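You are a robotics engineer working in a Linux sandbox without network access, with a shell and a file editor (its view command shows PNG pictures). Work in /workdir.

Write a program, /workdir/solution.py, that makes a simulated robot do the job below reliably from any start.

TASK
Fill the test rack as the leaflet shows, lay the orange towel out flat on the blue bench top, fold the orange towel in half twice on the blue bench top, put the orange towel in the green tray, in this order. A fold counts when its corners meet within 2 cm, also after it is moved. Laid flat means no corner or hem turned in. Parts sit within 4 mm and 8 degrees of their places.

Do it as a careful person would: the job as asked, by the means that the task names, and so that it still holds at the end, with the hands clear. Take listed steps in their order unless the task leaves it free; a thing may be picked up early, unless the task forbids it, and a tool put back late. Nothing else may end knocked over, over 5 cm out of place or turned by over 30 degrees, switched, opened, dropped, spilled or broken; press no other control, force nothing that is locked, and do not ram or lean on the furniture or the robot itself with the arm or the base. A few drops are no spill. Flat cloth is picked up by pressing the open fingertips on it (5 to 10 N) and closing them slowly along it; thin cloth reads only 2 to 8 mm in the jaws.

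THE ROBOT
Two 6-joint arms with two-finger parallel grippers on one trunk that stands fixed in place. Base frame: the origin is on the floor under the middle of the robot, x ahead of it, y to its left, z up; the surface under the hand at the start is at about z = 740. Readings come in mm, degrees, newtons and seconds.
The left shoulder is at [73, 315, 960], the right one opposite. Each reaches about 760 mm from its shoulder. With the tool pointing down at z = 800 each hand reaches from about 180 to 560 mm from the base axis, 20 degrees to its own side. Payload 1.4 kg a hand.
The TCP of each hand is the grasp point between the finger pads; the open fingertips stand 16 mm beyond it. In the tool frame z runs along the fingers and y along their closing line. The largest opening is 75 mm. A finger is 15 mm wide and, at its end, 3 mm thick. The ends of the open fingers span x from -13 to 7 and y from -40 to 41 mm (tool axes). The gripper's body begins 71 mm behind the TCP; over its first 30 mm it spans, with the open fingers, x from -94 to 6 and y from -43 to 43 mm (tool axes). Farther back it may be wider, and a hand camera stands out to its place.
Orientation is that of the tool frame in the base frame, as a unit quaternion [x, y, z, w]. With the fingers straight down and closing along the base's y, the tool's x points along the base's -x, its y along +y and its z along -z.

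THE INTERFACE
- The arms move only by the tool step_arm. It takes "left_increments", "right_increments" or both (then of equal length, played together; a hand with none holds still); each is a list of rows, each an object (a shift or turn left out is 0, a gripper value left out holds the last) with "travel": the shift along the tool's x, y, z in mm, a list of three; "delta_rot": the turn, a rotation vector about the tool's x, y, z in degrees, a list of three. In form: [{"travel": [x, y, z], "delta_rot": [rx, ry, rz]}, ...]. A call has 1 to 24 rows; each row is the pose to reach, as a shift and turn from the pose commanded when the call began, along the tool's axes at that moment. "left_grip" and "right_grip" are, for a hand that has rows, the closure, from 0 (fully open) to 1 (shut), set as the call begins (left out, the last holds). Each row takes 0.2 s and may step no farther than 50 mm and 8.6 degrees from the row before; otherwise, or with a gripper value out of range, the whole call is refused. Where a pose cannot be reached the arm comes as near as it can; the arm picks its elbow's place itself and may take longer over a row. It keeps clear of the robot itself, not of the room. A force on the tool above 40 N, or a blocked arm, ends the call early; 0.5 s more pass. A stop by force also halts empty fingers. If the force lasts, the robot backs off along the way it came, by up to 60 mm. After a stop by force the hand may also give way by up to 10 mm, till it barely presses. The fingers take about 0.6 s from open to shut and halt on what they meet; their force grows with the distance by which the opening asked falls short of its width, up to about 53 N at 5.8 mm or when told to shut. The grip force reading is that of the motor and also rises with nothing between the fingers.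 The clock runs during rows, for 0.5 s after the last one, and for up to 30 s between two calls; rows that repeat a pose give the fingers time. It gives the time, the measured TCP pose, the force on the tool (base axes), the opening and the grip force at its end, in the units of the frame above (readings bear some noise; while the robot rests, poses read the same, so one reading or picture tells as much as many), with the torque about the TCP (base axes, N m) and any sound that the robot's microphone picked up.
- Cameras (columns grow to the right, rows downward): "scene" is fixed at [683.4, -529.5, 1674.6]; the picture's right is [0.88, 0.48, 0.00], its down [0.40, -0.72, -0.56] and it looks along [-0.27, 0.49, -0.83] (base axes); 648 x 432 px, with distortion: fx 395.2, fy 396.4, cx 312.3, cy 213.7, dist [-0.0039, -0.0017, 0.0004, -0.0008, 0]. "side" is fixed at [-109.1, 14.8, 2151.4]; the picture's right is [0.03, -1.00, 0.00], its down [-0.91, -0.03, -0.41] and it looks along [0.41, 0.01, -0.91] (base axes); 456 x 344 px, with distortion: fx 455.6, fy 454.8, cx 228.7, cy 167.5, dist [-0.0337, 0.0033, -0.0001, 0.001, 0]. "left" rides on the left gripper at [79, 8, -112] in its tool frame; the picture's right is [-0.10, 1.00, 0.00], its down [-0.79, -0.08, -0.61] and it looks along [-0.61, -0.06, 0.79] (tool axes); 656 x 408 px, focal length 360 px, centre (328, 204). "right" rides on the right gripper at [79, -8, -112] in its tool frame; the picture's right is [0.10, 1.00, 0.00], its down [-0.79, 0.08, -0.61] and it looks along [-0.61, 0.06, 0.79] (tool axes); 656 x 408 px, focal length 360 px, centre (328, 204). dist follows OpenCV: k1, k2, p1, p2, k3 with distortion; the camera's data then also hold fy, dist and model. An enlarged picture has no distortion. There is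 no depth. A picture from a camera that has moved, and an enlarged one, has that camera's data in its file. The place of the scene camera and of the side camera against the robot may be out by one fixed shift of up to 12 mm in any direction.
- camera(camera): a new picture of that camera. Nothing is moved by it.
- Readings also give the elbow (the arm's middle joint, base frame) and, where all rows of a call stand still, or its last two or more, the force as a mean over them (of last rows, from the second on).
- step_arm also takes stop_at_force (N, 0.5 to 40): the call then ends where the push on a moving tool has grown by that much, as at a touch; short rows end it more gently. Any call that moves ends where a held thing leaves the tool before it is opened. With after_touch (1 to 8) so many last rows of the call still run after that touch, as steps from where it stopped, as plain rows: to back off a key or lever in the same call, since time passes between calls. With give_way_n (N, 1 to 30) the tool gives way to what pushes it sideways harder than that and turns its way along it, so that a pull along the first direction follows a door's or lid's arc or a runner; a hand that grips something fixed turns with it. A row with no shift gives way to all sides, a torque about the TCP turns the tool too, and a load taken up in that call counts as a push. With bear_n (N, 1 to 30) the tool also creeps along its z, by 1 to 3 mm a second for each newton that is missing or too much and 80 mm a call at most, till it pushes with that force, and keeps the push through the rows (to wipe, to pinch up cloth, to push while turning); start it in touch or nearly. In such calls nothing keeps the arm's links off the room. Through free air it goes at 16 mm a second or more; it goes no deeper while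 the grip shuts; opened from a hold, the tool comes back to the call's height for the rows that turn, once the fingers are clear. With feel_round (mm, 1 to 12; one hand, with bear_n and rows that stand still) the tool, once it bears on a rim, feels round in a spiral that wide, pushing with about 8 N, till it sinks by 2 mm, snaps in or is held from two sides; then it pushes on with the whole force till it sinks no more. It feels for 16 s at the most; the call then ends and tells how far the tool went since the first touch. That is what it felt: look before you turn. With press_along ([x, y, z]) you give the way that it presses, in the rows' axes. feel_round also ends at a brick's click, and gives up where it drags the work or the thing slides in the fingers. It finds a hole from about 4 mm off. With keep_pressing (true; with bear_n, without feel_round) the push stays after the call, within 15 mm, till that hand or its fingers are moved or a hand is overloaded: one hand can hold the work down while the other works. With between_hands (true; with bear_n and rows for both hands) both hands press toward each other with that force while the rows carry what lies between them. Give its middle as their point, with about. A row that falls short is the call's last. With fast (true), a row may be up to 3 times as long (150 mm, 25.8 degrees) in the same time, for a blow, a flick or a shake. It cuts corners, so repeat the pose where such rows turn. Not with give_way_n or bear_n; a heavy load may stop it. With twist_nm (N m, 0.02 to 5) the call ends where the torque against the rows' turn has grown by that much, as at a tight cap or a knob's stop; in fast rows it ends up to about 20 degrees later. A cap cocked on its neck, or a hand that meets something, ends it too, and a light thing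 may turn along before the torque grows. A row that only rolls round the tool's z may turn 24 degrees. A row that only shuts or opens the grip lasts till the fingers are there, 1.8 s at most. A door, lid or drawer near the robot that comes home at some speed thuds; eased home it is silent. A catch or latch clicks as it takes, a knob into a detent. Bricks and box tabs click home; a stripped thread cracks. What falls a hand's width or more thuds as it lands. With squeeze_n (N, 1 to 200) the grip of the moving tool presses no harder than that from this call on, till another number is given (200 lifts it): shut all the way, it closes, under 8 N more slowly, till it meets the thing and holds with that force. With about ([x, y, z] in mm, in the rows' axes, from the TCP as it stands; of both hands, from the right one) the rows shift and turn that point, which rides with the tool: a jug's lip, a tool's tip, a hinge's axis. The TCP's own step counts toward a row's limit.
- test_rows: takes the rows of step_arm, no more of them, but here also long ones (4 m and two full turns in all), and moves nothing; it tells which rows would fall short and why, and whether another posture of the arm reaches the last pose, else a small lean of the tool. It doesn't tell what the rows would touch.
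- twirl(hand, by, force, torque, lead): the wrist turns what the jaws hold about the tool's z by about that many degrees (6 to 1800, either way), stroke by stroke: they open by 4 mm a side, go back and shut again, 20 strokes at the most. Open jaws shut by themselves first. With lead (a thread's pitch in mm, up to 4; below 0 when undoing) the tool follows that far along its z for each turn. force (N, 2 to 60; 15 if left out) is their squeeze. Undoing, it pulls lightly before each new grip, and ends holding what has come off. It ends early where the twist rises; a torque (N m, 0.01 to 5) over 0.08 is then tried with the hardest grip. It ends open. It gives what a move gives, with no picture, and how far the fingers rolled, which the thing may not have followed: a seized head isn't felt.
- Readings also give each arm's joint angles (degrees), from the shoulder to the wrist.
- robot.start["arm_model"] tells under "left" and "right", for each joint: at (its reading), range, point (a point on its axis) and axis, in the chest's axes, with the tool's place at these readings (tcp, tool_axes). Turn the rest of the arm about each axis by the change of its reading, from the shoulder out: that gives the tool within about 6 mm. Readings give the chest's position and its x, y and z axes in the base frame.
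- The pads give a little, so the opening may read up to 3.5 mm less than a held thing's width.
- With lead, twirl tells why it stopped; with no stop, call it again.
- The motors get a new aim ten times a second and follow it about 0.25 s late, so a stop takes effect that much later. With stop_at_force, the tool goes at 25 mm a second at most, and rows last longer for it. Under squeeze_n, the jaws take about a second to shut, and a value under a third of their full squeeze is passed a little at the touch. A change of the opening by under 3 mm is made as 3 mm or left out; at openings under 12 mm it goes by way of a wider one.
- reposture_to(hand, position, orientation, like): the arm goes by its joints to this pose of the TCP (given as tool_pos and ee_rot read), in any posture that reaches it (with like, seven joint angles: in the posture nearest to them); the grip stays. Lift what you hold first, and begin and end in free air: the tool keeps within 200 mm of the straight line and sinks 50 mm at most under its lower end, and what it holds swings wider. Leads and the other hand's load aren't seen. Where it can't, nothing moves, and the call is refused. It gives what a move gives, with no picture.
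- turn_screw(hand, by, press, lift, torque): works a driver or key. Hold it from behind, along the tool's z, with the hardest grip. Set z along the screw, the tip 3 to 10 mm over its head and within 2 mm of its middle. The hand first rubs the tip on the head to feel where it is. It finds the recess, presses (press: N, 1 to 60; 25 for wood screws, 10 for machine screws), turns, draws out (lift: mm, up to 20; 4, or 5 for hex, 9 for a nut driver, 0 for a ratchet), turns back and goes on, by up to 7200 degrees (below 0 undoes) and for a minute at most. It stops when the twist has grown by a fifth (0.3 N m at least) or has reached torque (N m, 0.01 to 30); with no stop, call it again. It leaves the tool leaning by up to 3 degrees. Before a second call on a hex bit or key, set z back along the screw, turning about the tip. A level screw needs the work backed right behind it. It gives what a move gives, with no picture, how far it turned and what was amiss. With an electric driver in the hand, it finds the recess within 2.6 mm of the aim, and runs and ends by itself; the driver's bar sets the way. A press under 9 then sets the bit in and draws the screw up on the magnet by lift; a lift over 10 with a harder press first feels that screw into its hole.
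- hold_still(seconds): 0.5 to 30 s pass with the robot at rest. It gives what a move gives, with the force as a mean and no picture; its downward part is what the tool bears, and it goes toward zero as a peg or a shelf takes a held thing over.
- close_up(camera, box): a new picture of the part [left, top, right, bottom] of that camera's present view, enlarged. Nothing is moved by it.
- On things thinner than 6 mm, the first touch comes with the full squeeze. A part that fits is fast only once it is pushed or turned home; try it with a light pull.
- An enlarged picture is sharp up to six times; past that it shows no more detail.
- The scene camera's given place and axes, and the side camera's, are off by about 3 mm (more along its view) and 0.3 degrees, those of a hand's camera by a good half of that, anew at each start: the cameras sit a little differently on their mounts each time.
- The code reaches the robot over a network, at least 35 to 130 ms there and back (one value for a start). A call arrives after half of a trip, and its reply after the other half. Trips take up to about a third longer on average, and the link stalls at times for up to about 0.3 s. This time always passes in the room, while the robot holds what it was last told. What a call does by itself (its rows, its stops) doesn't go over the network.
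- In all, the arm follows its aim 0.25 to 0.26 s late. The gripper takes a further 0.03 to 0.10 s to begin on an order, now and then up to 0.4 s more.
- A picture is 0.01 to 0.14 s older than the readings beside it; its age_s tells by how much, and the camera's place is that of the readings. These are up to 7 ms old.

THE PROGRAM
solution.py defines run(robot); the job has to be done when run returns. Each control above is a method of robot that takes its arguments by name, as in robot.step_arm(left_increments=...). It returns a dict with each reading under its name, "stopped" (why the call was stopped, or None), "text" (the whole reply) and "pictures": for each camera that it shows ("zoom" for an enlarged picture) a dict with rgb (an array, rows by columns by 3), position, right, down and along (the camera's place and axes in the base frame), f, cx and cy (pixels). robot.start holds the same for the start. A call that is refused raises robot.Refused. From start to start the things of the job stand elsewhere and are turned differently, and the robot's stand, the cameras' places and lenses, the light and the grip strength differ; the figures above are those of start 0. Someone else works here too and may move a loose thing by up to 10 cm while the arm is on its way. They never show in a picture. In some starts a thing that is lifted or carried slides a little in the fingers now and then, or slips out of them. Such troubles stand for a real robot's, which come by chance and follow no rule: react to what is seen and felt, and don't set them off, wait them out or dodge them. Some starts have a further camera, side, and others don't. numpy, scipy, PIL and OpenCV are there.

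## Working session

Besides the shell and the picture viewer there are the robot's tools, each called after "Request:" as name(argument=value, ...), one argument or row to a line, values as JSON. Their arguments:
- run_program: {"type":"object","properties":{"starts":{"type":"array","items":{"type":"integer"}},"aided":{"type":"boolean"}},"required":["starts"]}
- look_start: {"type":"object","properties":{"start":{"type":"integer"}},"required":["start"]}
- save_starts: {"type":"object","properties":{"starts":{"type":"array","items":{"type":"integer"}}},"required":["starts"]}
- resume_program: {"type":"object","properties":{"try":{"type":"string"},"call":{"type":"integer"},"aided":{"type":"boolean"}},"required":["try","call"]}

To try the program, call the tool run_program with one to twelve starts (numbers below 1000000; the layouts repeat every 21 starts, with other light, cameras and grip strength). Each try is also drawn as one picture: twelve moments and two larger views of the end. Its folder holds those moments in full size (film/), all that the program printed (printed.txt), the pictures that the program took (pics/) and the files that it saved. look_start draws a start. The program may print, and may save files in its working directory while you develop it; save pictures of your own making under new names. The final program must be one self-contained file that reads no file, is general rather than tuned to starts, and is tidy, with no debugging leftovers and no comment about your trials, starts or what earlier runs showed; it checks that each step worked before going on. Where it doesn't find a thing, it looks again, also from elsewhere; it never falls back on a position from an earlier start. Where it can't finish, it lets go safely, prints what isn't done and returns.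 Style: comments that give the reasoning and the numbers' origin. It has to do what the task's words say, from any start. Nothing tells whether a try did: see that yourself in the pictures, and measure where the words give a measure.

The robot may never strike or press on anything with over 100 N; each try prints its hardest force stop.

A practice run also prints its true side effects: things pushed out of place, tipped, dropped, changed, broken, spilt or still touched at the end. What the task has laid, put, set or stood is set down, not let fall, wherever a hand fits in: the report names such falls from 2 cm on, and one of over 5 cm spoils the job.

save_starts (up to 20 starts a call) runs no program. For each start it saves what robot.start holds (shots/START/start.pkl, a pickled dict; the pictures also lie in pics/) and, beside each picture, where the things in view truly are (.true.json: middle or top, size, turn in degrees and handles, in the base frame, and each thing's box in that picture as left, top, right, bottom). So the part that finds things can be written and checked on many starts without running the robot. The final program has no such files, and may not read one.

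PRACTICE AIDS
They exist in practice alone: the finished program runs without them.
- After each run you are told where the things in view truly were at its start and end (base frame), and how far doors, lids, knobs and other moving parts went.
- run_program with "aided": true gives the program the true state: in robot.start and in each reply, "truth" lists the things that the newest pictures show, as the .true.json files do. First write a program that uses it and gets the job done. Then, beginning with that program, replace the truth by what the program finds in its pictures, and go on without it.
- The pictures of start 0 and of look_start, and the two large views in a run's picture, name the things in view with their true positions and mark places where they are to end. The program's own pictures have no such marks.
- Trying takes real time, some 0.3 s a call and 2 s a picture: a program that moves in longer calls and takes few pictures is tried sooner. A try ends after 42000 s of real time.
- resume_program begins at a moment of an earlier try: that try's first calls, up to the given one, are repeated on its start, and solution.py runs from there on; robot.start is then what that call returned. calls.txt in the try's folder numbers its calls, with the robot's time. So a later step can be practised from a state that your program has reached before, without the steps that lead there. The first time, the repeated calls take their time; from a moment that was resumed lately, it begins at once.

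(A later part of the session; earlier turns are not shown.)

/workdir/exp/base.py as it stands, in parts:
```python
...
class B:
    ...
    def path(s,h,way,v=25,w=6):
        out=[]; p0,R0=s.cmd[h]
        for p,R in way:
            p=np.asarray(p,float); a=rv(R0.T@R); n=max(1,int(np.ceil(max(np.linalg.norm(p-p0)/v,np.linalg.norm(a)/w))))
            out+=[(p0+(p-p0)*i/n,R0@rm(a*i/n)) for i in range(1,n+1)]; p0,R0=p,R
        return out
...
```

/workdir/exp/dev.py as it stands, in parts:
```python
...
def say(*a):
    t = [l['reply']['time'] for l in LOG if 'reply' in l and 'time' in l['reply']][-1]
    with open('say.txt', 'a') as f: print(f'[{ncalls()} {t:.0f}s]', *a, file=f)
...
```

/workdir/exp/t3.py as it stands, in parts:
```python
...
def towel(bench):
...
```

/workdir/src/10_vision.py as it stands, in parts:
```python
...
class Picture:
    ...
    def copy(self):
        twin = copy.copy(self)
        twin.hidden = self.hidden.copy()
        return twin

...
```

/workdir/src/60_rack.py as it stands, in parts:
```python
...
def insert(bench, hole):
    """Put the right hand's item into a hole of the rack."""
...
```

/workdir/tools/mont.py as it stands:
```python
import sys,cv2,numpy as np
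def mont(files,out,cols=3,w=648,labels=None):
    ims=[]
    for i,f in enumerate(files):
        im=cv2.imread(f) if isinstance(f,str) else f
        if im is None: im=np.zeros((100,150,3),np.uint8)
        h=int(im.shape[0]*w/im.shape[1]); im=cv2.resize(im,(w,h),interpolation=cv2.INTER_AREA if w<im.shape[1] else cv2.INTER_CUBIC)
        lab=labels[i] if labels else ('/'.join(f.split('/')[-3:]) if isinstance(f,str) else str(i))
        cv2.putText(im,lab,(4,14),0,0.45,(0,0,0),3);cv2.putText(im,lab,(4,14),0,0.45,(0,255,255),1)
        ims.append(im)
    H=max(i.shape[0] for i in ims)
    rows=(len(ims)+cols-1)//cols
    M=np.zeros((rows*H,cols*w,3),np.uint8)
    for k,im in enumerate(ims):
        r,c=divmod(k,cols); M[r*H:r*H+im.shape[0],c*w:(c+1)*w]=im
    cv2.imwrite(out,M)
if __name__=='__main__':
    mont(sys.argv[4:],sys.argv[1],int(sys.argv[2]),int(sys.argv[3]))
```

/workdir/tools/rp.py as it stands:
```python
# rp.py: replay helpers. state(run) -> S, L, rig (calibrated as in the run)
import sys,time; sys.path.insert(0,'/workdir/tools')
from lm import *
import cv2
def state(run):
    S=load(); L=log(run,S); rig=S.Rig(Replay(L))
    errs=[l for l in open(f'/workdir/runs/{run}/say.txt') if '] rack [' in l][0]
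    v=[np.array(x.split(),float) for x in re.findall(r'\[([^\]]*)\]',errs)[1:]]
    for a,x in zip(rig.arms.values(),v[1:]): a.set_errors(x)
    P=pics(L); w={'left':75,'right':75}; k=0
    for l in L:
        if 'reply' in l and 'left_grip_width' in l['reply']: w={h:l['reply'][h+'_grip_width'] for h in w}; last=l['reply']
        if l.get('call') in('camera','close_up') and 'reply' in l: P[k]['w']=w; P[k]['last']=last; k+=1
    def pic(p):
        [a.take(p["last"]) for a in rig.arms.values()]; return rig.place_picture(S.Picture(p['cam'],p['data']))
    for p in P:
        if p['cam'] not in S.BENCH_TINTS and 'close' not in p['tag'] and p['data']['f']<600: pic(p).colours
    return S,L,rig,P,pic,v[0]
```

View /workdir/v/p.png

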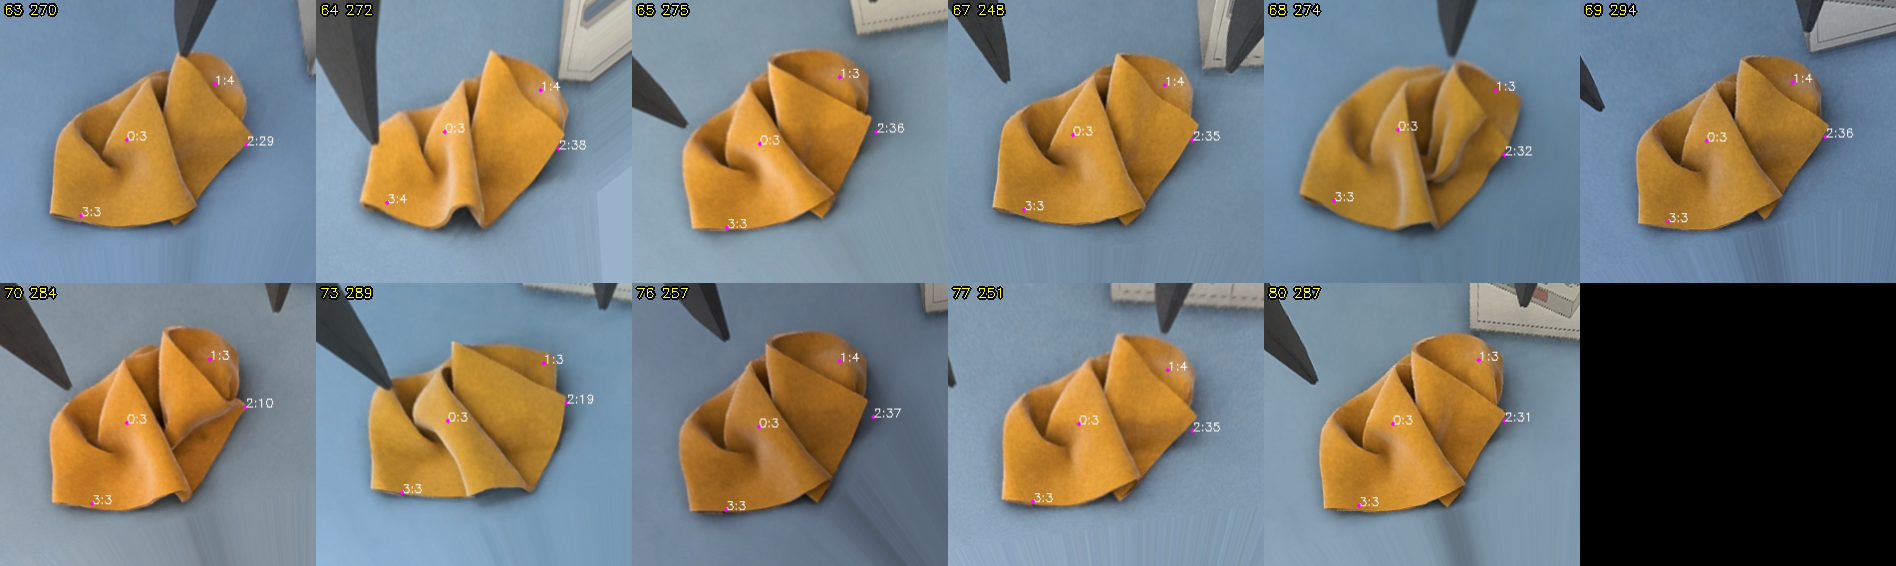

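```bash
cd /workdir; cat src/20_motion.py
```

```text
# ------------------------------------------------------------------ motion

MAX_OPENING = 75.0
ROW_TRAVEL, ROW_TURN = 48.0, 8.3    # just inside the limits of a row
# Friction keeps each joint behind its command by about this much (command
# minus reading); the figures are brought up to date after each free move.
FRICTION_LAG = np.array([0.4, 1.1, 0.7, 0.55, 0.6, 0.7])
# The expected size of an arm's errors: an offset for each joint (the brief's
# 2 to 6 degrees lie in the wrist), the shift and the turn of its camera on the
# mount, and the shift of the TCP in a middle posture ("some millimetres").
ARM_ERRORS = np.array([0.5, 0.7, 0.7, 3, 2.5, 3] + [1.5, 1.2, 2.5] + [0.2] * 3 + [4] * 3)
MIDDLE_POSTURE = np.array([0, 20, 100, 60, 0, 0.0])


def line(start, end, step=40.0):
    """Poses along a straight line, at most `step` apart."""
    count = int(max(norm(end[0] - start[0]) / step,
                    norm(turn_of(end[1] @ start[1].T)) / (step / 6), 1) + 0.999)
    return [blend(start, end, (k + 1) / count) for k in range(count)]


def swing(hand, start, end):
    """Poses between two others by way of the joints, which keeps them within
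    reach; the height changes evenly."""
    first, last = joints_for(hand, start), joints_for(hand, end)
    count = int(max(norm(end[0] - start[0]) / 40, abs(last - first).max() / 7, 1) + 0.999)
    poses = []
    for part in np.arange(1, count + 1) / count:
        point, axes = forward(hand, first + part * (last - first))
        poses.append((at_height(point, start[0][2] + part * (end[0][2] - start[0][2])), axes))
    return poses


def eased(path):
    """The path with its last step slowed.  A sudden stop throws the soft
    joints on by a few millimetres, and friction holds them there."""
    return path[:-1] + [blend(path[-2], path[-1], part) for part in (0.5, 0.8, 0.95, 1, 1)]


class Arm:
    """What an arm was told, what it reads, and how far its readings are out.

    `aim` is the pose last commanded, in the robot's own terms.  `goal` and
    `pose` are where the hand should be and is, in the room.
    """

    def __init__(self, hand, start):
        self.hand = hand
        self.set_errors(np.zeros(len(ARM_ERRORS)))
        self.lag = np.array([-FRICTION_LAG, 0 * FRICTION_LAG, FRICTION_LAG])
        self.way = np.zeros(6, int)     # how each joint last turned: -1, 0 or 1
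        self.held = None                # an item, with its pose in the tool frame
        self.astray = False             # whether the robot has changed the aim by itself
        self.take(start)
        self.target = self.read
        self.aim = forward(hand, self.read)
        self.view = Picture(hand, start["pictures"][hand])      # stands for any whole picture
        self.mount = compose(inverse(self.aim), self.view.read_pose)
        hide_hand(self.view, self)

    def take(self, reply):
        axes = Rotation.from_quat(reply[f"{self.hand}_ee_rot"]).as_matrix()
        self.read = joints_for(self.hand, (np.array(reply[f"{self.hand}_tool_pos"]), axes))
        self.width = reply[f"{self.hand}_grip_width"]
        self.force = np.array(reply[f"{self.hand}_ft_force"])

    def set_errors(self, errors):
        self.errors = errors
        self.shift = (errors[12:] + forward(self.hand, MIDDLE_POSTURE)[0]
                      - forward(self.hand, MIDDLE_POSTURE + errors[:6])[0])

    def true_pose(self, read):
        return shifted(forward(self.hand, read + self.errors[:6]), self.shift)

    def reading_for(self, pose):
        return joints_for(self.hand, shifted(pose, -self.shift)) - self.errors[:6]

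    def reading_at(self, picture):
        return joints_for(self.hand, compose(picture.read_pose, inverse(self.mount)))

    @property
    def true_mount(self):
        return nudged(self.mount, self.errors[6:12])

    @property
    def pose(self):
        return self.true_pose(self.read)

    @property
    def goal(self):
        return self.true_pose(self.target)

    def reaches(self, pose, margin=0.0):
        return within_range(self.reading_for(pose), margin)

    def lead(self, target):
        """The aim that brings the joints to `target`: each is led by its lag."""
        moving = abs(target - self.target) > 0.03
        self.way = np.where(moving, np.sign(target - self.target), self.way).astype(int)
        self.target = target
        return forward(self.hand, target + self.lag[self.way + 1, range(6)])

    def rebase(self):
        """Count the next move from where the joints are, not where they should be."""
        self.target, self.way = self.read, 0 * self.way

    def learn_lag(self, before):
        """A joint that has just turned freely shows its lag in that direction."""
        lag = joints_for(self.hand, self.aim) - self.read
        for joint in np.nonzero((self.read - before) * self.way > 0.25)[0]:
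            if abs(lag[joint]) < 2 * FRICTION_LAG[joint] + 0.3:
                known = self.lag[self.way[joint] + 1]
                known[joint] += 0.35 * (lag[joint] - known[joint])


class Rig:
    """The robot's controls in terms of true poses."""

    def __init__(self, robot):
        self.robot = robot
        self.arms = {hand: Arm(hand, robot.start) for hand in SIDE}
        self.fixed = {name: Picture(name, data) for name, data in robot.start["pictures"].items()
                      if name not in SIDE}
        self.fixed_errors = {name: np.zeros(6) for name in self.fixed}
        self.reply = robot.start

    def order(self, control, **arguments):
        try:
            self.reply = control(**arguments)
        except self.robot.Refused as refusal:
            raise Trouble(f"a move was refused: {refusal}") from refusal
        for arm in self.arms.values():
            arm.take(self.reply)

    def jump(self, hand, pose):
        """Go to a pose by the joints.  This also makes the aim known again
        after a call that has changed it by itself."""
        arm = self.arms[hand]
        arm.rebase()
        aim = arm.lead(arm.reading_for(pose))
        q, side = joints_for(hand, aim).tolist(), SIDE[hand]
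        self.order(self.robot.reposture_to, hand=hand, position=aim[0].tolist(),
                   orientation=Rotation.from_matrix(aim[1]).as_quat().tolist(),
                   like=[-side * q[0], q[1], 0, q[2], q[3], 90 + side * q[4], side * q[5]])
        arm.aim, arm.astray = aim, False

    def play(self, paths, free=True, **options):
        """Take the hands along their lists of poses, all in the same time.
        `free` says that they touch nothing on the way."""
        count = max(len(path) for path in paths.values())
        arms = [self.arms[hand] for hand in paths]
        rows = [[arm.aim for arm in arms]]
        for k in range(count):
            aims = [arm.lead(arm.reading_for(path[min(k, len(path) - 1)]))
                    for arm, path in zip(arms, paths.values())]
            pairs = list(zip(rows[-1], aims))
            parts = int(max(max(norm(b[0] - a[0]) / ROW_TRAVEL,
                                norm(turn_of(b[1] @ a[1].T)) / ROW_TURN) for a, b in pairs)) + 1
            rows += [[blend(a, b, (n + 1) / parts) for a, b in pairs] for n in range(parts)]
        before = [arm.read for arm in arms]
        for first in range(1, len(rows), 24):
            self.send(arms, rows[first:first + 24], options)
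        if free:
            for arm, read in zip(arms, before):
                arm.learn_lag(read)

    def send(self, arms, rows, options):
        increments = {}
        for arm, aims in zip(arms, zip(*rows)):
            steps = [compose(inverse(arm.aim), aim) for aim in aims]
            increments[f"{arm.hand}_increments"] = [
                {"travel": shift.tolist(), "delta_rot": turn_of(axes).tolist()} for shift, axes in steps]
            arm.aim = aims[-1]
        self.order(self.robot.step_arm, **increments, **options)
        if self.reply["stopped"] or "out of reach" in self.reply["text"]:
            for arm in arms:
                arm.astray = True
            # A row that falls only a little short does no harm.
            if self.reply["stopped"] or any(abs(joints_for(arm.hand, arm.aim) - arm.read).max() > 8 for arm in arms):
                for arm in arms:
                    arm.target, arm.aim = arm.read, forward(arm.hand, arm.read)
                raise Trouble(f"a move ended early: {self.reply['stopped'] or 'out of reach'}")

    def move(self, hand, *poses, step=40.0, **options):
        """Go through the poses along straight lines."""
        path = [self.arms[hand].goal]
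        for pose in poses:
            path += line(path[-1], pose, step)
        self.play({hand: eased(path)[1:]}, **options)

    def grip(self, hands, opening, rows=1, **options):
        grips = {f"{hand}_grip": 1 - opening / MAX_OPENING for hand in hands}
        self.play({hand: [self.arms[hand].goal] * rows for hand in hands}, False, **grips, **options)

    def place_picture(self, picture):
        if picture.camera in SIDE:
            arm = self.arms[picture.camera]
            picture.pose = compose(arm.true_pose(arm.reading_at(picture)), arm.true_mount)
            if not picture.hidden.any():
                hide_hand(picture, arm)
        else:
            picture.pose = nudged(picture.read_pose, self.fixed_errors[picture.camera])
        return picture

    def look(self, camera, points=None):
        """A new picture with its camera's true pose, enlarged to the given
        points if they fill only a part of it."""
        if points is not None:
            if camera in SIDE:
                arm = self.arms[camera]
                whole, arm.view.pose = arm.view, compose(arm.pose, arm.true_mount)
            else:
                whole = self.place_picture(self.fixed[camera])
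            pixels = whole.project(points)
            size = np.maximum(np.ptp(pixels, axis=0), whole.size / 6)
            size = whole.size * min((size / whole.size).max(), 1)
            corner = np.clip((pixels.min(0) + pixels.max(0) - size) / 2, 0, whole.size - size)
            if size[0] < 0.9 * whole.size[0]:
                reply = self.robot.close_up(camera=camera, box=[int(v) for v in (*corner, *(corner + size))])
                return self.place_picture(Picture(camera, reply["pictures"]["zoom"]))
        return self.place_picture(Picture(camera, self.robot.camera(camera=camera)["pictures"][camera]))


# --------------------------------------------------------------- clearance

# The robot's own parts, as far as test_rows keeps the hands off them.
CHEST = np.array([[-75, -445, 815], [160, 445, 860]])   # the plate that carries the arms
SHOULDER_RADIUS, SHOULDER_TOP = 70.0, 1040.0


def finger_points(opening, side):
    """Points all over a finger, in the tool frame.  It is a wedge that grows
    from the tip, as given in the brief, to the gripper's body."""
    return np.array([(x, side * (opening / 2 + thick * (3 + 26 * part)), 16 - 87 * part)
                     for part in np.linspace(0, 1, 9)
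                     for x in np.linspace(-13 - 81 * part, 7, 3 + int(8 * part))
                     for thick in (0, 1)])


@functools.cache
def hand_points(opening):
    """Points all over a hand: the fingers, the body, the camera on its stalk."""
    body = [(x, y, z) for x in (-94, -60, -25, 6) for y in (-43, 0, 43) for z in (-71, -120, -170)]
    camera = [(x, y, z) for x in (35, 62, 96) for y in (-24, 24) for z in (-95, -130)]
    return np.concatenate([finger_points(opening, -1), finger_points(opening, 1), body, camera])


def hide_hand(picture, arm):
    """Mark where a hand's camera sees its own fingers and their rail."""
    rail = [(x, y, z) for x in (-94, 10) for y in (-62, 62) for z in (-58, -110)]
    for points in (finger_points(arm.width, -1), finger_points(arm.width, 1), rail):
        picture.hide(points, 0.9, arm.true_mount)


def box_distance(points, box):
    return norm(np.maximum(np.maximum(box[0] - points, points - box[1]), 0))


def column_distance(points, radius, top, square=False):
    """Distance to an upright column whose axis passes through the origin."""
    beside = np.maximum(abs(points[:, :2]) - radius, 0) if square else points[:, :2]
    beside = np.maximum(norm(beside) - (0 if square else radius), 0)
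    return np.hypot(beside, np.maximum(points[:, 2] - top, 0))


def body_distance(hand, points):
    return np.minimum(box_distance(points, CHEST), column_distance(
        points - flat(shoulder(hand), 0), SHOULDER_RADIUS, SHOULDER_TOP))


def arm_balls(hand, pose):
    """Middles and radii of balls that cover an arm and its hand."""
    joints = np.array(chain(hand, joints_for(hand, pose))[0])
    links = np.concatenate([np.linspace(a, b, count) for a, b, count in zip(joints, joints[1:], (4, 6, 3))])
    hand = np.array([(0, 0, 0, 20), (-20, 0, -40, 42), (-25, 0, -95, 55), (-62, 0, -95, 55), (79, 0, -112, 28)])
    return np.concatenate([links, placed(pose, hand[:, :3])]), np.append(np.full(len(links), 48), hand[:, 3])


def arms_apart(poses):
    """The gap between the arms when the hands have these poses."""
    (left, left_radii), (right, right_radii) = (arm_balls(hand, poses[hand]) for hand in SIDE)
    return (norm(left[:, None] - right) - left_radii[:, None] - right_radii).min()
```

```bash
cd /workdir; cat src/50_bench.py; grep -n "^def \|^class \|^[A-Z_]* = " src/00_head.py src/10_vision.py; cat tools/c9.py
```

```text
# ---------------------------------------------------------------- the bench

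CELL = 5.0
CELLS = grid((100, 1100), (-750, 950), CELL)    # the map covers more than the arms reach
PARKED = {hand: (np.array([230.0, 560 * side, 1000]), tool_axes(55 * side)) for hand, side in SIDE.items()}
RACK_BOX = np.array([[*-RACK_HALF, BENCH_Z - RACK_TOP], [*RACK_HALF, 0]])
RACK_CORNERS = flat(RACK_HALF * [(-1, -1), (-1, 1), (1, 1), (1, -1)], 0)
TRAY_TOP = BENCH_Z + 30
LEAFLET_HEIGHT, LEAFLET_SLOPE = 275.0, 0.2   # it stands like a tent, its front leaning back


def cell_of(points):
    index = np.rint((np.asarray(points)[..., :2] - CELLS[0, 0]) / CELL).astype(int)
    return tuple(np.moveaxis(np.clip(index, 0, np.array(CELLS.shape[:2]) - 1), -1, 0))


def largest_patch(mask):
    labels, count = ndimage.label(mask)
    return labels == np.bincount(labels.ravel(), minlength=2)[1:].argmax() + 1


def on_map(picture, colour, z=BENCH_Z):
    """The cells at which a picture shows this colour, at the height z."""
    points = flat(CELLS, z)
    return (sample(picture.colours[colour], picture.project(points)) > 0.5) & picture.sees(points)


@functools.cache
def viewpoints(hand):
    """Poses above the bench from which a hand may look at it."""
    poses = [(at_height(shoulder(hand) + radius * rot_z(swing_angle)[:, 0], z), tool_axes(swing_angle + roll, lean))
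             for swing_angle in SIDE[hand] * np.arange(-70, 51, 12) for radius in (230, 300, 370, 440, 510)
             for z in (900, 960, 1020, 1090) for roll in range(-90, 91, 30) for lean in (0, 15, 30, 45)]
    poses = [pose for pose in poses if within_range(joints_for(hand, pose), 6) and joints_for(hand, pose)[1] > -25]
    return np.array([pose[0] for pose in poses]), np.array([pose[1] for pose in poses])


class Bench:
    """What is known of the things on the bench, and moves that keep off them."""

    def __init__(self, rig):
        self.rig = rig
        self.rack = None
        self.items = []         # standing loose
        self.racked = {}        # by their holes, with their poses in the rack's frame
        self.tray = None        # as a box
        # The pose of the middle of the leaflet's front foot, and half its width.
        # Until the far part of the bench has been seen, all of it counts as taken.
        self.leaflet = (np.array([570, 0, BENCH_Z]), np.eye(3)), 900
        self.blue, self.green, self.towel = np.zeros((3,) + CELLS.shape[:2], bool)

    # -- looking

    @property
    def top(self):
        """The cells of the bench top: the hull of the blue that has been seen."""
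        cells = np.argwhere(largest_patch(ndimage.binary_opening(self.blue, iterations=3)))
        top = np.zeros(self.blue.shape, np.uint8)
        return cv2.fillConvexPoly(top, cv2.convexHull(np.int32(cells[:, ::-1])), 1) > 0

    def note_furniture(self, picture):
        """Add a picture to the maps of the bench, the tray and the towel."""
        self.blue |= on_map(picture, "bench")
        self.green |= on_map(picture, "green", BENCH_Z + 3) & on_map(picture, "green", TRAY_TOP - 3)
        self.towel = (self.towel | on_map(picture, "orange")) & ~on_map(picture, "bench")
        if self.green.sum() * CELL ** 2 > 10000:
            cells = CELLS[largest_patch(self.green)]
            self.tray = np.array([flat(cells.min(0) - CELL), flat(cells.max(0) + CELL, TRAY_TOP)])

    def place_leaflet(self):
        """The leaflet stands on the largest part of the top that no picture shows bare."""
        covered = self.top & ~ndimage.binary_opening(self.blue) & ~ndimage.binary_dilation(self.towel | self.green)
        covered = largest_patch(ndimage.binary_opening(covered & (CELLS[..., 0] > 450), iterations=5))
        if covered.any():
            front = CELLS[covered.argmax(0), range(covered.shape[1])][covered.any(0)]
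            axes = rot_z(-np.degrees(np.arctan(np.median(np.divide(*(front[10:] - front[:-10]).T)))))
            local = flat(CELLS[covered]) @ axes
            foot = local[local[:, 0] < local[:, 0].min() + 100]
            low, high = foot.min(0) - CELL, foot.max(0) + CELL
            self.leaflet = (axes @ [low[0], (low[1] + high[1]) / 2, BENCH_Z], axes), (high[1] - low[1]) / 2 + 10

    def leaflet_distance(self, points):
        local = placed(inverse(self.leaflet[0]), points)
        local[..., 0] -= LEAFLET_SLOPE * np.maximum(local[..., 2], 0)
        return box_distance(local, np.array([[0, -self.leaflet[1], -99], [999, self.leaflet[1], LEAFLET_HEIGHT]]))

    def note_items(self, picture):
        """Bring the list of loose items up to date; returns those in this picture."""
        near = (norm(flat(CELLS) - picture.pose[0]) < 2.0 * (picture.pose[0][2] - BENCH_Z)) & picture.sees(flat(CELLS, 775))
        near &= ndimage.binary_dilation(self.top, iterations=2)
        if not near.any():
            return []
        found = find_items(picture, grid(*zip(CELLS[near].min(0), CELLS[near].max(0) + CELL), 2.5))
        found = [item for item in found if near[cell_of(item.place)]
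                 and box_distance(placed(inverse(self.rack), item.place), RACK_BOX) > 5]

        def stale(old):
            axis = old.place + np.outer([0.5, 0.9], old.kind.height * UP)
            gone = (sample(picture.colours["bench"], picture.project([axis])) > 0.5) & picture.sees(axis[None])
            return gone.all() or any(norm(new.place - old.place) < 18 or old.kind is new.kind is not VIAL
                                     for new in found)

        self.items = [old for old in self.items if not stale(old)] + found
        return found

    def views(self, hand, points, farthest, flattest):
        """For each of the hand's viewpoints, which of the points it shows from
        no farther than `farthest` and no flatter than the angle `flattest`."""
        arm, (places, axes) = self.rig.arms[hand], viewpoints(hand)
        rays = points - (places + axes @ arm.true_mount[0])[:, None]
        pixels = arm.view.project(rays @ (axes @ arm.true_mount[1]), (np.zeros(3), np.eye(3)))
        return (arm.view.shows(pixels, 15) & (sample(arm.view.hidden, pixels) == 0) & (norm(rays) < farthest)
                & (-unit(rays)[..., 2] > np.sin(np.radians(flattest))))

    def go_to_view(self, hand, scores):
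        """Go to the best of the hand's viewpoints that is clear; returns its number."""
        places, axes = viewpoints(hand)
        for best in np.argsort(-scores)[:min(400, (scores > 0).sum())]:
            pose = places[best], axes[best]
            if self.rig.arms[hand].reaches(pose, 2) and self.room(hand, pose) > 35:
                self.travel(hand, pose, MAX_OPENING)
                return best
        return None

    def survey(self, hand, done):
        """Look over the part of the bench within the hand's reach, view by
        view, until done() or all has been seen."""
        within = (norm(CELLS - shoulder(hand)[:2]) < 640) & (CELLS[..., 1] * SIDE[hand] > -60)
        points = flat(CELLS[::6, ::6][(self.top & within)[::6, ::6]], BENCH_Z + 30)
        seen, wanted = self.views(hand, points, 560, 42), np.ones(len(points))
        for _ in range(8):
            distance = norm(viewpoints(hand)[0] - self.rig.arms[hand].goal[0])
            best = self.go_to_view(hand, seen @ wanted - 1.5 - distance / 100)
            if best is None:
                return
            picture = self.rig.look(hand)
            note("survey")  # DEV
            self.note_furniture(picture)
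            self.note_items(picture)
            if done():
                return
            wanted[seen[best]] *= 0.15      # a thing at the picture's border may have been missed

    def find(self, kind):
        """The items of a kind, nearest the rack first; they are searched for if none is known."""
        def known():
            return [item for item in self.items if item.kind is kind]

        for hand in ("left", "right", "left"):
            if not known():
                self.park(OTHER[hand])
                self.survey(hand, known)
        if not known():
            raise Trouble(f"no {kind.name} is to be seen")
        return sorted(known(), key=lambda item: norm(item.place - self.rack[0]))

    def see_rack(self, picture, rack=None):
        """The rack's pose as a hand's picture shows it, or None if it is not
        about where it is expected."""
        rack, view, held = rack or self.rack, picture.copy(), self.rig.arms[picture.camera].held
        frames = [(rack, item) for item in self.racked.values()]
        for frame, item in frames + ([] if held is None else [(self.rig.arms[picture.camera].pose, held)]):
            for part in item.kind.parts:
                view.hide(placed(compose(frame, item.pose), part), 0.5)
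        rack, good = fit_rack(view, rack, (6, 3, 1.2), (6, 6, 2, 0.4, 0.4, 1))
        seen = view.sees(placed(rack, [RACK_POINTS])).sum()
        say("  rack", good.sum(), seen, rack[0] - self.rack[0])  # DEV
        return rack if good.sum() > max(25, 0.45 * seen) else None

    def shows_home(self, picture, rack, hole):
        """Whether the picture shows the top of a racked item where it belongs,
        by its outline and its colour; over an empty hole each is half right at most."""
        kind, pose = self.racked[hole].kind, compose(rack, self.racked[hole].pose)
        pose, quality = fit_item(picture, kind.top, pose, [1.5, 1.5, 0.5, 0, 0, 0], (3, 2, 1))
        colour, (marks, _) = next(iter(kind.marks.items()))
        marks = placed((pose[0], rot_z(heading(picture.pose[0] - pose[0]))), [m for m in marks if m[2] > 30])
        marked = sample(picture.colours[colour], picture.project([marks])).mean()
        say("racked", kind.name, round(quality, 2), round(marked, 2))  # DEV
        return quality + 0.5 * marked > 0.88

    def review_rack(self):
        """Look at the rack from above, since it may have been moved, and strike
        off the items that two pictures do not show home in it."""
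        self.park("left")
        around = placed(self.rack, np.concatenate([RACK_CORNERS * size for size in ([1, 1, 1], [3.5, 1, 1], [1, 2.1, 1])]))
        shown = self.views("right", around, 600, 45).sum(1).astype(float)
        doubted, looks = list(self.racked), 0
        for _ in range(5):
            best = self.go_to_view("right", shown)
            if best is None:
                break
            shown[norm(viewpoints("right")[0] - viewpoints("right")[0][best]) < 80] = 0
            picture = self.rig.look("right")
            note("review")  # DEV
            guess = self.rack
            for reach, turn_reach, step in ((130, 40, 4), (15, 6, 2)):
                _, guess = match_rack(picture, *(guess[0][:2, None] + [-reach, reach]),
                                      heading(guess[1][:, 0]) + np.linspace(-turn_reach, turn_reach, 11), step)
            rack = self.see_rack(picture, guess)
            if rack is not None:
                self.rack = flat(rack[0], RACK_TOP), rot_z(heading(rack[1][:, 0]))
                self.note_furniture(picture)
                self.note_items(picture)
                doubted, looks = [hole for hole in doubted if not self.shows_home(picture, rack, hole)], looks + 1
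                if not doubted or looks == 2:
                    self.racked = {hole: item for hole, item in self.racked.items() if hole not in doubted}
                    return
        raise Trouble("the rack is not to be seen")

    # -- moving

    def distance(self, points, skip=None):
        """How near the points come to the things on the bench."""
        near = [self.leaflet_distance(points)]
        if self.tray is not None:
            near.append(box_distance(points, self.tray))
        if self.rack is not None:
            in_rack = placed(inverse(self.rack), points)
            near += [box_distance(in_rack, RACK_BOX) + 15] + [item.distance(in_rack) for item in self.racked.values()]
        near += [item.distance(points) for item in self.items
                 if item is not skip and norm(item.place[:2] - points[0, :2]) < 250]
        return np.min(near)

    def room(self, hand, pose, opening=MAX_OPENING, skip=None):
        """The hand's distance from all that it must not touch.  The robot
        keeps it off its own body by the readings, so these count too."""
        points = hand_points(opening)
        as_read = placed(forward(hand, self.rig.arms[hand].reading_for(pose)), points)
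        points = placed(pose, points)
        return min(self.distance(points, skip), points[:, 2].min() - BENCH_Z + 10,
                   body_distance(hand, np.concatenate([points, as_read])).min() - 8,
                   arms_apart({hand: pose, OTHER[hand]: self.rig.arms[OTHER[hand]].goal}) - 10)

    def travel(self, hand, goal, opening=None):
        """Go up, across and down to the goal, as low as keeps the hand and its
        item well clear of things; what slips out then has not far to fall."""
        arm = self.rig.arms[hand]
        start, width = arm.goal, round(max(arm.width, opening or 0))
        heap = BENCH_Z + 80 * ndimage.binary_dilation(self.towel & self.top, iterations=3) if self.blue.any() else None

        load = [] if arm.held is None else [placed(arm.held.pose, arm.held.kind.parts[0])]

        def room(pose):
            points = placed(pose, np.concatenate(load + [hand_points(width)]))
            above = np.inf if heap is None else (points[:, 2] - heap[cell_of(points)]).min() + 8
            return min(self.room(hand, pose, width), self.distance(points), above)

        best = -np.inf, None
        for floor in np.arange(min(start[0][2], goal[0][2]), 1031, 15):
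            ends = [(at_height(point, max(point[2], floor)), axes) for point, axes in (start, goal)]
            across = [ends[0]] + swing(hand, *ends)
            dense = [blend(a, b, part) for a, b in zip(across, across[1:]) for part in (0.33, 0.67, 1)]
            least = min(map(room, dense)) if all(arm.reaches(pose, -4) for pose in across) else -1
            if least > best[0] + 1:
                best = least, across
            if least > 20:
                break
        path = [start]
        for pose in best[1] + [goal]:
            if norm(pose[0] - path[-1][0]) + norm(turn_of(pose[1] @ path[-1][1].T)) > 0.01:
                path += line(path[-1], pose, 48)
        grip = {} if opening is None else {f"{hand}_grip": 1 - opening / MAX_OPENING}
        self.rig.play({hand: eased(path)[1:] if len(path) > 1 else path}, not arm.astray, **grip)
        if arm.astray:
            self.rig.jump(hand, goal)

    def park(self, hand):
        if norm(self.rig.arms[hand].goal[0] - PARKED[hand][0]) > 40:
            self.travel(hand, PARKED[hand])

    # -- getting ready

    def find_rack(self):
        """Look for the rack with the fixed cameras, then with the hands."""
        def pictures():
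            yield from map(self.rig.look, self.rig.fixed)
            for hand, y in (("right", -450), ("right", -150), ("left", 150), ("left", 450)):
                self.park(OTHER[hand])
                for lean in (0, 20):
                    self.travel(hand, (np.array([330.0, y, 1020]), tool_axes(0, lean)))
                    yield self.rig.look(hand)

        for picture in pictures():
            _, rack = match_rack(picture, (180, 700), (-650, 650), range(0, 360, 12), 5)
            closer = self.rig.look(picture.camera, placed(rack, RACK_CORNERS * 2))
            for turned in (0, 180):     # from afar its two ends look much alike
                guess = rack[0], rot_z(turned) @ rack[1]
                score, guess = match_rack(closer, *(rack[0][:2, None] + [-30, 30]),
                                          heading(guess[1][:, 0]) + np.arange(-9, 10, 3), 2.5)
                if score > 0.6:
                    return guess
        raise Trouble("the rack is nowhere to be seen")

    def get_ready(self):
        """Find the rack, calibrate on it and map the bench."""
        rig = self.rig
        for hand in SIDE:
            rig.jump(hand, PARKED[hand])
        self.rack = self.find_rack()
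        sightings, fingertips, pictures = [], [], []

        def keep(picture):
            pictures.append(picture)
            if picture.camera in SIDE:
                tips = find_fingertips(picture, picture.project(FINGERTIPS, rig.arms[picture.camera].mount))
                fingertips.extend([] if tips is None else [(picture, tips)])

        def sight(camera):
            whole = rig.look(camera)
            keep(whole)
            small = whole.pixel_size(self.rack[0]) > 1.2
            sighting = sight_rack(rig.look(camera, placed(self.rack, RACK_CORNERS * [3, 1.8, 0])) if small else whole,
                                  self.rack)
            note("rack", ok=sighting is not None)  # DEV
            if sighting is not None:
                sightings.append(sighting)
                self.rack = calibrate(rig, self.rack, sightings, fingertips)
            return sighting is not None

        for hand in SIDE:
            keep(Picture(hand, rig.robot.start["pictures"][hand]))
        for camera in rig.fixed:
            sight(camera)
        for hand in ("right", "left"):
            self.park(OTHER[hand])
            shown = self.views(hand, placed(self.rack, RACK_CORNERS * 1.1), 680, 27).all(1)
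            postures = np.array([joints_for(hand, pose) for pose in zip(*viewpoints(hand))])
            # Postures far apart tell the joints' offsets from each other.
            novelty, count = 1000 - norm(viewpoints(hand)[0] - self.rack[0]), 0
            for _ in range(8):
                best = self.go_to_view(hand, shown * novelty)
                count += best is not None and sight(hand)
                if best is None or count == 4:
                    break
                novelty = np.minimum(novelty, norm((postures - postures[best]) * [1, 1, 1, 1, 1, 0.6]))
            if count < 2:
                raise Trouble(f"the {hand} hand's camera does not make out the rack")
            if not any(picture.camera == hand for picture, _ in fingertips):
                # They stand out against the bare bench beside the rack.
                self.travel(hand, (flat(self.rack[0] + [0, 160, 0], BENCH_Z + 150), tool_axes(-30 * SIDE[hand])))
                keep(rig.look(hand))
                self.rack = calibrate(rig, self.rack, sightings, fingertips)
        for picture in pictures[len(SIDE):] + pictures[:len(SIDE)]:
            self.note_furniture(rig.place_picture(picture))


src/00_head.py:17:BENCH_Z = 740.0                     # height of the bench top, from the brief
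src/00_head.py:18:SIDE = {"left": 1, "right": -1}
src/00_head.py:19:OTHER = {"left": "right", "right": "left"}
src/00_head.py:20:UP = np.array([0.0, 0.0, 1.0])
src/00_head.py:21:DOWN = np.diag([-1.0, 1.0, -1.0])   # fingers down, camera on the robot's side
src/00_head.py:24:class Trouble(Exception):
src/00_head.py:30:def rot_x(angle):
src/00_head.py:35:def rot_y(angle):
src/00_head.py:40:def rot_z(angle):
src/00_head.py:45:def turn(vector):
src/00_head.py:50:def turn_of(matrix):
src/00_head.py:55:def norm(vectors):
src/00_head.py:59:def unit(vectors):
src/00_head.py:64:def heading(vector):
src/00_head.py:68:def wrap(angle, period=360.0):
src/00_head.py:72:def at_height(point, z):
src/00_head.py:76:def flat(points, z=BENCH_Z):
src/00_head.py:82:def placed(pose, points):
src/00_head.py:87:def compose(outer, inner):
src/00_head.py:91:def inverse(pose):
src/00_head.py:95:def nudged(pose, change):
src/00_head.py:100:def shifted(pose, shift):
src/00_head.py:104:def blend(first, second, part):
src/00_head.py:109:def tool_axes(yaw, lean=0.0):
src/00_head.py:120:UPPER_ARM = 264.0
src/00_head.py:121:FOREARM = np.array([245.0, 0.0, 60.0])
src/00_head.py:122:WRIST = 74.0
src/00_head.py:123:HAND = np.array([44.0, 0.0, 166.3])     # wrist centre to TCP, tool axes
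src/00_head.py:126:JOINT_LOW = np.array([-130, -70, 34, -83, -75, -112.0])
src/00_head.py:127:JOINT_HIGH = np.array([130, 112, 168, 83, 75, 112.0])
src/00_head.py:130:def shoulder(hand):
src/00_head.py:134:def chain(hand, q):
src/00_head.py:144:def forward(hand, q):
src/00_head.py:149:def joints_for(hand, pose):
src/00_head.py:168:def within_range(q, margin=0.0):
src/10_vision.py:3:BENCH_TINTS = {}    # the bench's colour in each camera, from its first picture
src/10_vision.py:6:class Picture:
src/10_vision.py:93:def sample(image, pixels):
src/10_vision.py:100:def grid(x_range, y_range, step):
src/10_vision.py:106:def peak_offsets(offsets, strength, score):
src/10_vision.py:115:def robust_fit(errors, start, spread, noise):
src/10_vision.py:134:RACK_HALF = np.array([43.0, 93.0])
src/10_vision.py:135:RACK_TOP = BENCH_Z + 28
src/10_vision.py:136:HOLE_DEPTH = 22.0
src/10_vision.py:137:RINGS = {"blue": (22, 69), "green": (22, 25), "red": (22, -19)}
src/10_vision.py:138:SQUARES = [(-22, 69), (-22, 25), (-22, -19)]
src/10_vision.py:139:CUP_HOLE = (0, -68)
src/10_vision.py:143:def rack_outline():
src/10_vision.py:168:def match_rack(picture, x_range, y_range, yaws, step):
src/10_vision.py:203:def fit_rack(picture, rack, reaches, spread=(30, 30, 30, 8, 8, 8)):
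src/10_vision.py:235:def find_fingertips(picture, expected):
from rp import *
# kinematic dry run of exp/t3 with synthetic outlines
from fake import Fake
import traceback,os
os.makedirs('/tmp/fake',exist_ok=True)
for s,variant in [(int(a.split(':')[0]),a.split(':')[1].split(',')) for a in sys.argv[1:]]:
    os.chdir('/workdir'); S,L,rig,P,pic,r=state(f'009_start{s}'); b=S.Bench(rig); b.rack=(r,S.rot_z(0))
    n=int(re.findall(r'\[(\d+) \d+s\] items',open(f'runs/009_start{s}/say.txt').read())[0]); os.chdir('/tmp/fake')
    for p in P:
        if p['n']<=n and p['data']['f']<600: b.note_furniture(pic(p))
    b.place_leaflet(); place=S.work_place(b); print('==',s,place,b.tray.mean(0))
    b.racked={hole:S.Item(kind,(S.flat(hole,-22),np.eye(3))) for kind,hole in S.STEPS}
    S.note=lambda *a,**k:None
    o0=S.Outline(b).add(pic([p for p in P if p['cam']=='scene'][0]))
    f=Fake(s,S); rig.robot=f; S.ncalls=lambda:0; S.tw=lambda:dict(own_corners=np.zeros((4,3)),lies_open=0); S.true_flat=lambda:(0,True)
    for h in S.SIDE: rig.jump(h,S.PARKED[h])
    S.holds_cloth=lambda a:True; cur=[o0.border]; real=S.Outline.add
    class Pic:
        def project(s,p): return np.stack(np.meshgrid(np.arange(p.shape[1]),np.arange(p.shape[0])),-1).astype(float)
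        def sees(s,p): return np.ones(p.shape[:2],bool)
    def add(self,_):
        m=cv2.fillPoly(np.zeros(S.PLAN.shape[:2],np.float32),[np.int32((np.array(cur[0])[:,:2]-S.PLAN[0,0])[:,::-1]/2)],1); p=Pic(); p.colours=dict(orange=m,bench=1-m,green=0*m); p.smooth=np.ones(m.shape+(3,),np.float32); return real(self,p)
    S.Outline.add=add; rig.look=lambda *a:Pic()
    def show(tag): print('  ',tag,[(np.int32(S.fingertips_of(a.goal)).tolist(),round(np.degrees(np.arccos(min(1,-a.goal[1][2,2]))))) for a in rig.arms.values()],round(S.arms_apart({h:a.goal for h,a in rig.arms.items()})),[round(b.room(h,a.goal,0)) for h,a in rig.arms.items()])
    def rect(c,a,d): return c[:2]+np.array([(-1,-1),(1,-1),(1,1),(-1,1)])*[a/2,d/2]
    stage=[0]; mode=['']
    def say(*a):
        if a[0].split()[0] in('FOLD1','FOLD2','TRANSFER','OPEN','REFINE'): mode[0]=a[0]; stage[0]=0
        if a[0].split()[0] in('FOLD1','FOLD2','TRANSFER','OPEN','REFINE','TROUBLE','tips','RELEASE'): print(*a)
        if a[0]=='TROUBLE': raise SystemExit
    S.say=say
    def snap(tag):
        if tag in('hang','laid','took'): show(tag)
        l,rr=[S.fingertips_of(a.goal)[:2] for a in rig.arms.values()]
        if tag=='laid':
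            stage[0]+=1
            if mode[0]=='OPEN' and stage[0]==1: cur[0]=l+np.array([(0,20),(70,-380),(0,-450),(-70,-380)])
            elif mode[0]=='OPEN' and stage[0]==2: cur[0]=l+np.array([(0,20),(0,-450),(-210,-290),(0,-10)])
            elif mode[0] in('OPEN','REFINE'): cur[0]=rect(place,275,395)
            elif mode[0]=='FOLD1': cur[0]=rect(place+(10 if variant[0]=='mid' else -40)*S.X,140,395)
            elif mode[0]=='FOLD2': cur[0]=rect(place+([10,30,0] if variant[1]=='mid' else [-40,-70,0]),140,200)
    S.snap=snap; S.DEV.update(bench=b,t0=time.time(),limit=1e9)
    S.R.choice=lambda c: variant[0] if 'hem' in c else variant[1] if 'end' in c else variant[2] if 'spine' in c else c[0]
    try: S.towel(b)
    except (Exception,SystemExit): print(traceback.format_exc()[-700:])
    print(f.t)
```

```bash
cd /workdir; grep -B1 -h "not where" runs/015_start{69,73,76,65}/say.txt | cut -c1-150; python - <<'E'
import sys; sys.path.insert(0,'/workdir/tools')
from d8 import *
ims=[];lab=[]
for s in ('69','73','76','65'):
    run='015_start'+s; S,L,rig,P,pic,_=state(run); T=open(f'runs/{run}/say.txt').read()
    n=int(re.findall(r'\[(\d+) \d+s\] TROUBLE the towel.s corner is not',T)[0])
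    for a in [p for p in P if p['n']<=n and p['tag']=='outline' and p['cam'] in('left','right')][-3:]:
        ims.append(a['data']['rgb'][:,:,::-1].copy()); lab.append(f"{s} {a['n']} {a['cam']}")
mont(ims,'v/p.png',3,480,lab)
E
```

```text
[305 572s] snap laid [[428, 199, 743], [558, 26, 747], [379, 95, 744], [398, 423, 746]] 0.4 w [4.4, 75.0] wall 1830
[312 584s] TROUBLE the towel's corner is not where it was
--
[362 728s] snap laid [[344, 251, 751], [513, 106, 745], [346, 141, 744], [358, 447, 767]] 0.37 w [3.9, 74.7] wall 2525
[369 740s] TROUBLE the towel's corner is not where it was
--
[349 714s] snap laid [[356, 597, 793], [361, 240, 763], [382, 461, 743], [353, 428, 778]] 0.37 w [4.4, 74.5] wall 2479
[358 729s] TROUBLE the towel's corner is not where it was
--
[491 1026s] pinch left corner 3 2 inset 34 open 56 in -5 yaw -5 lean 0 w 4.0 True
[494 1034s] TROUBLE the towel's corner is not where it was
--
[516 1079s] pinch left corner 3 4 inset 34 open 56 in -11 yaw -11 lean 0 w 4.8 True
[519 1088s] TROUBLE the towel's corner is not where it was
```

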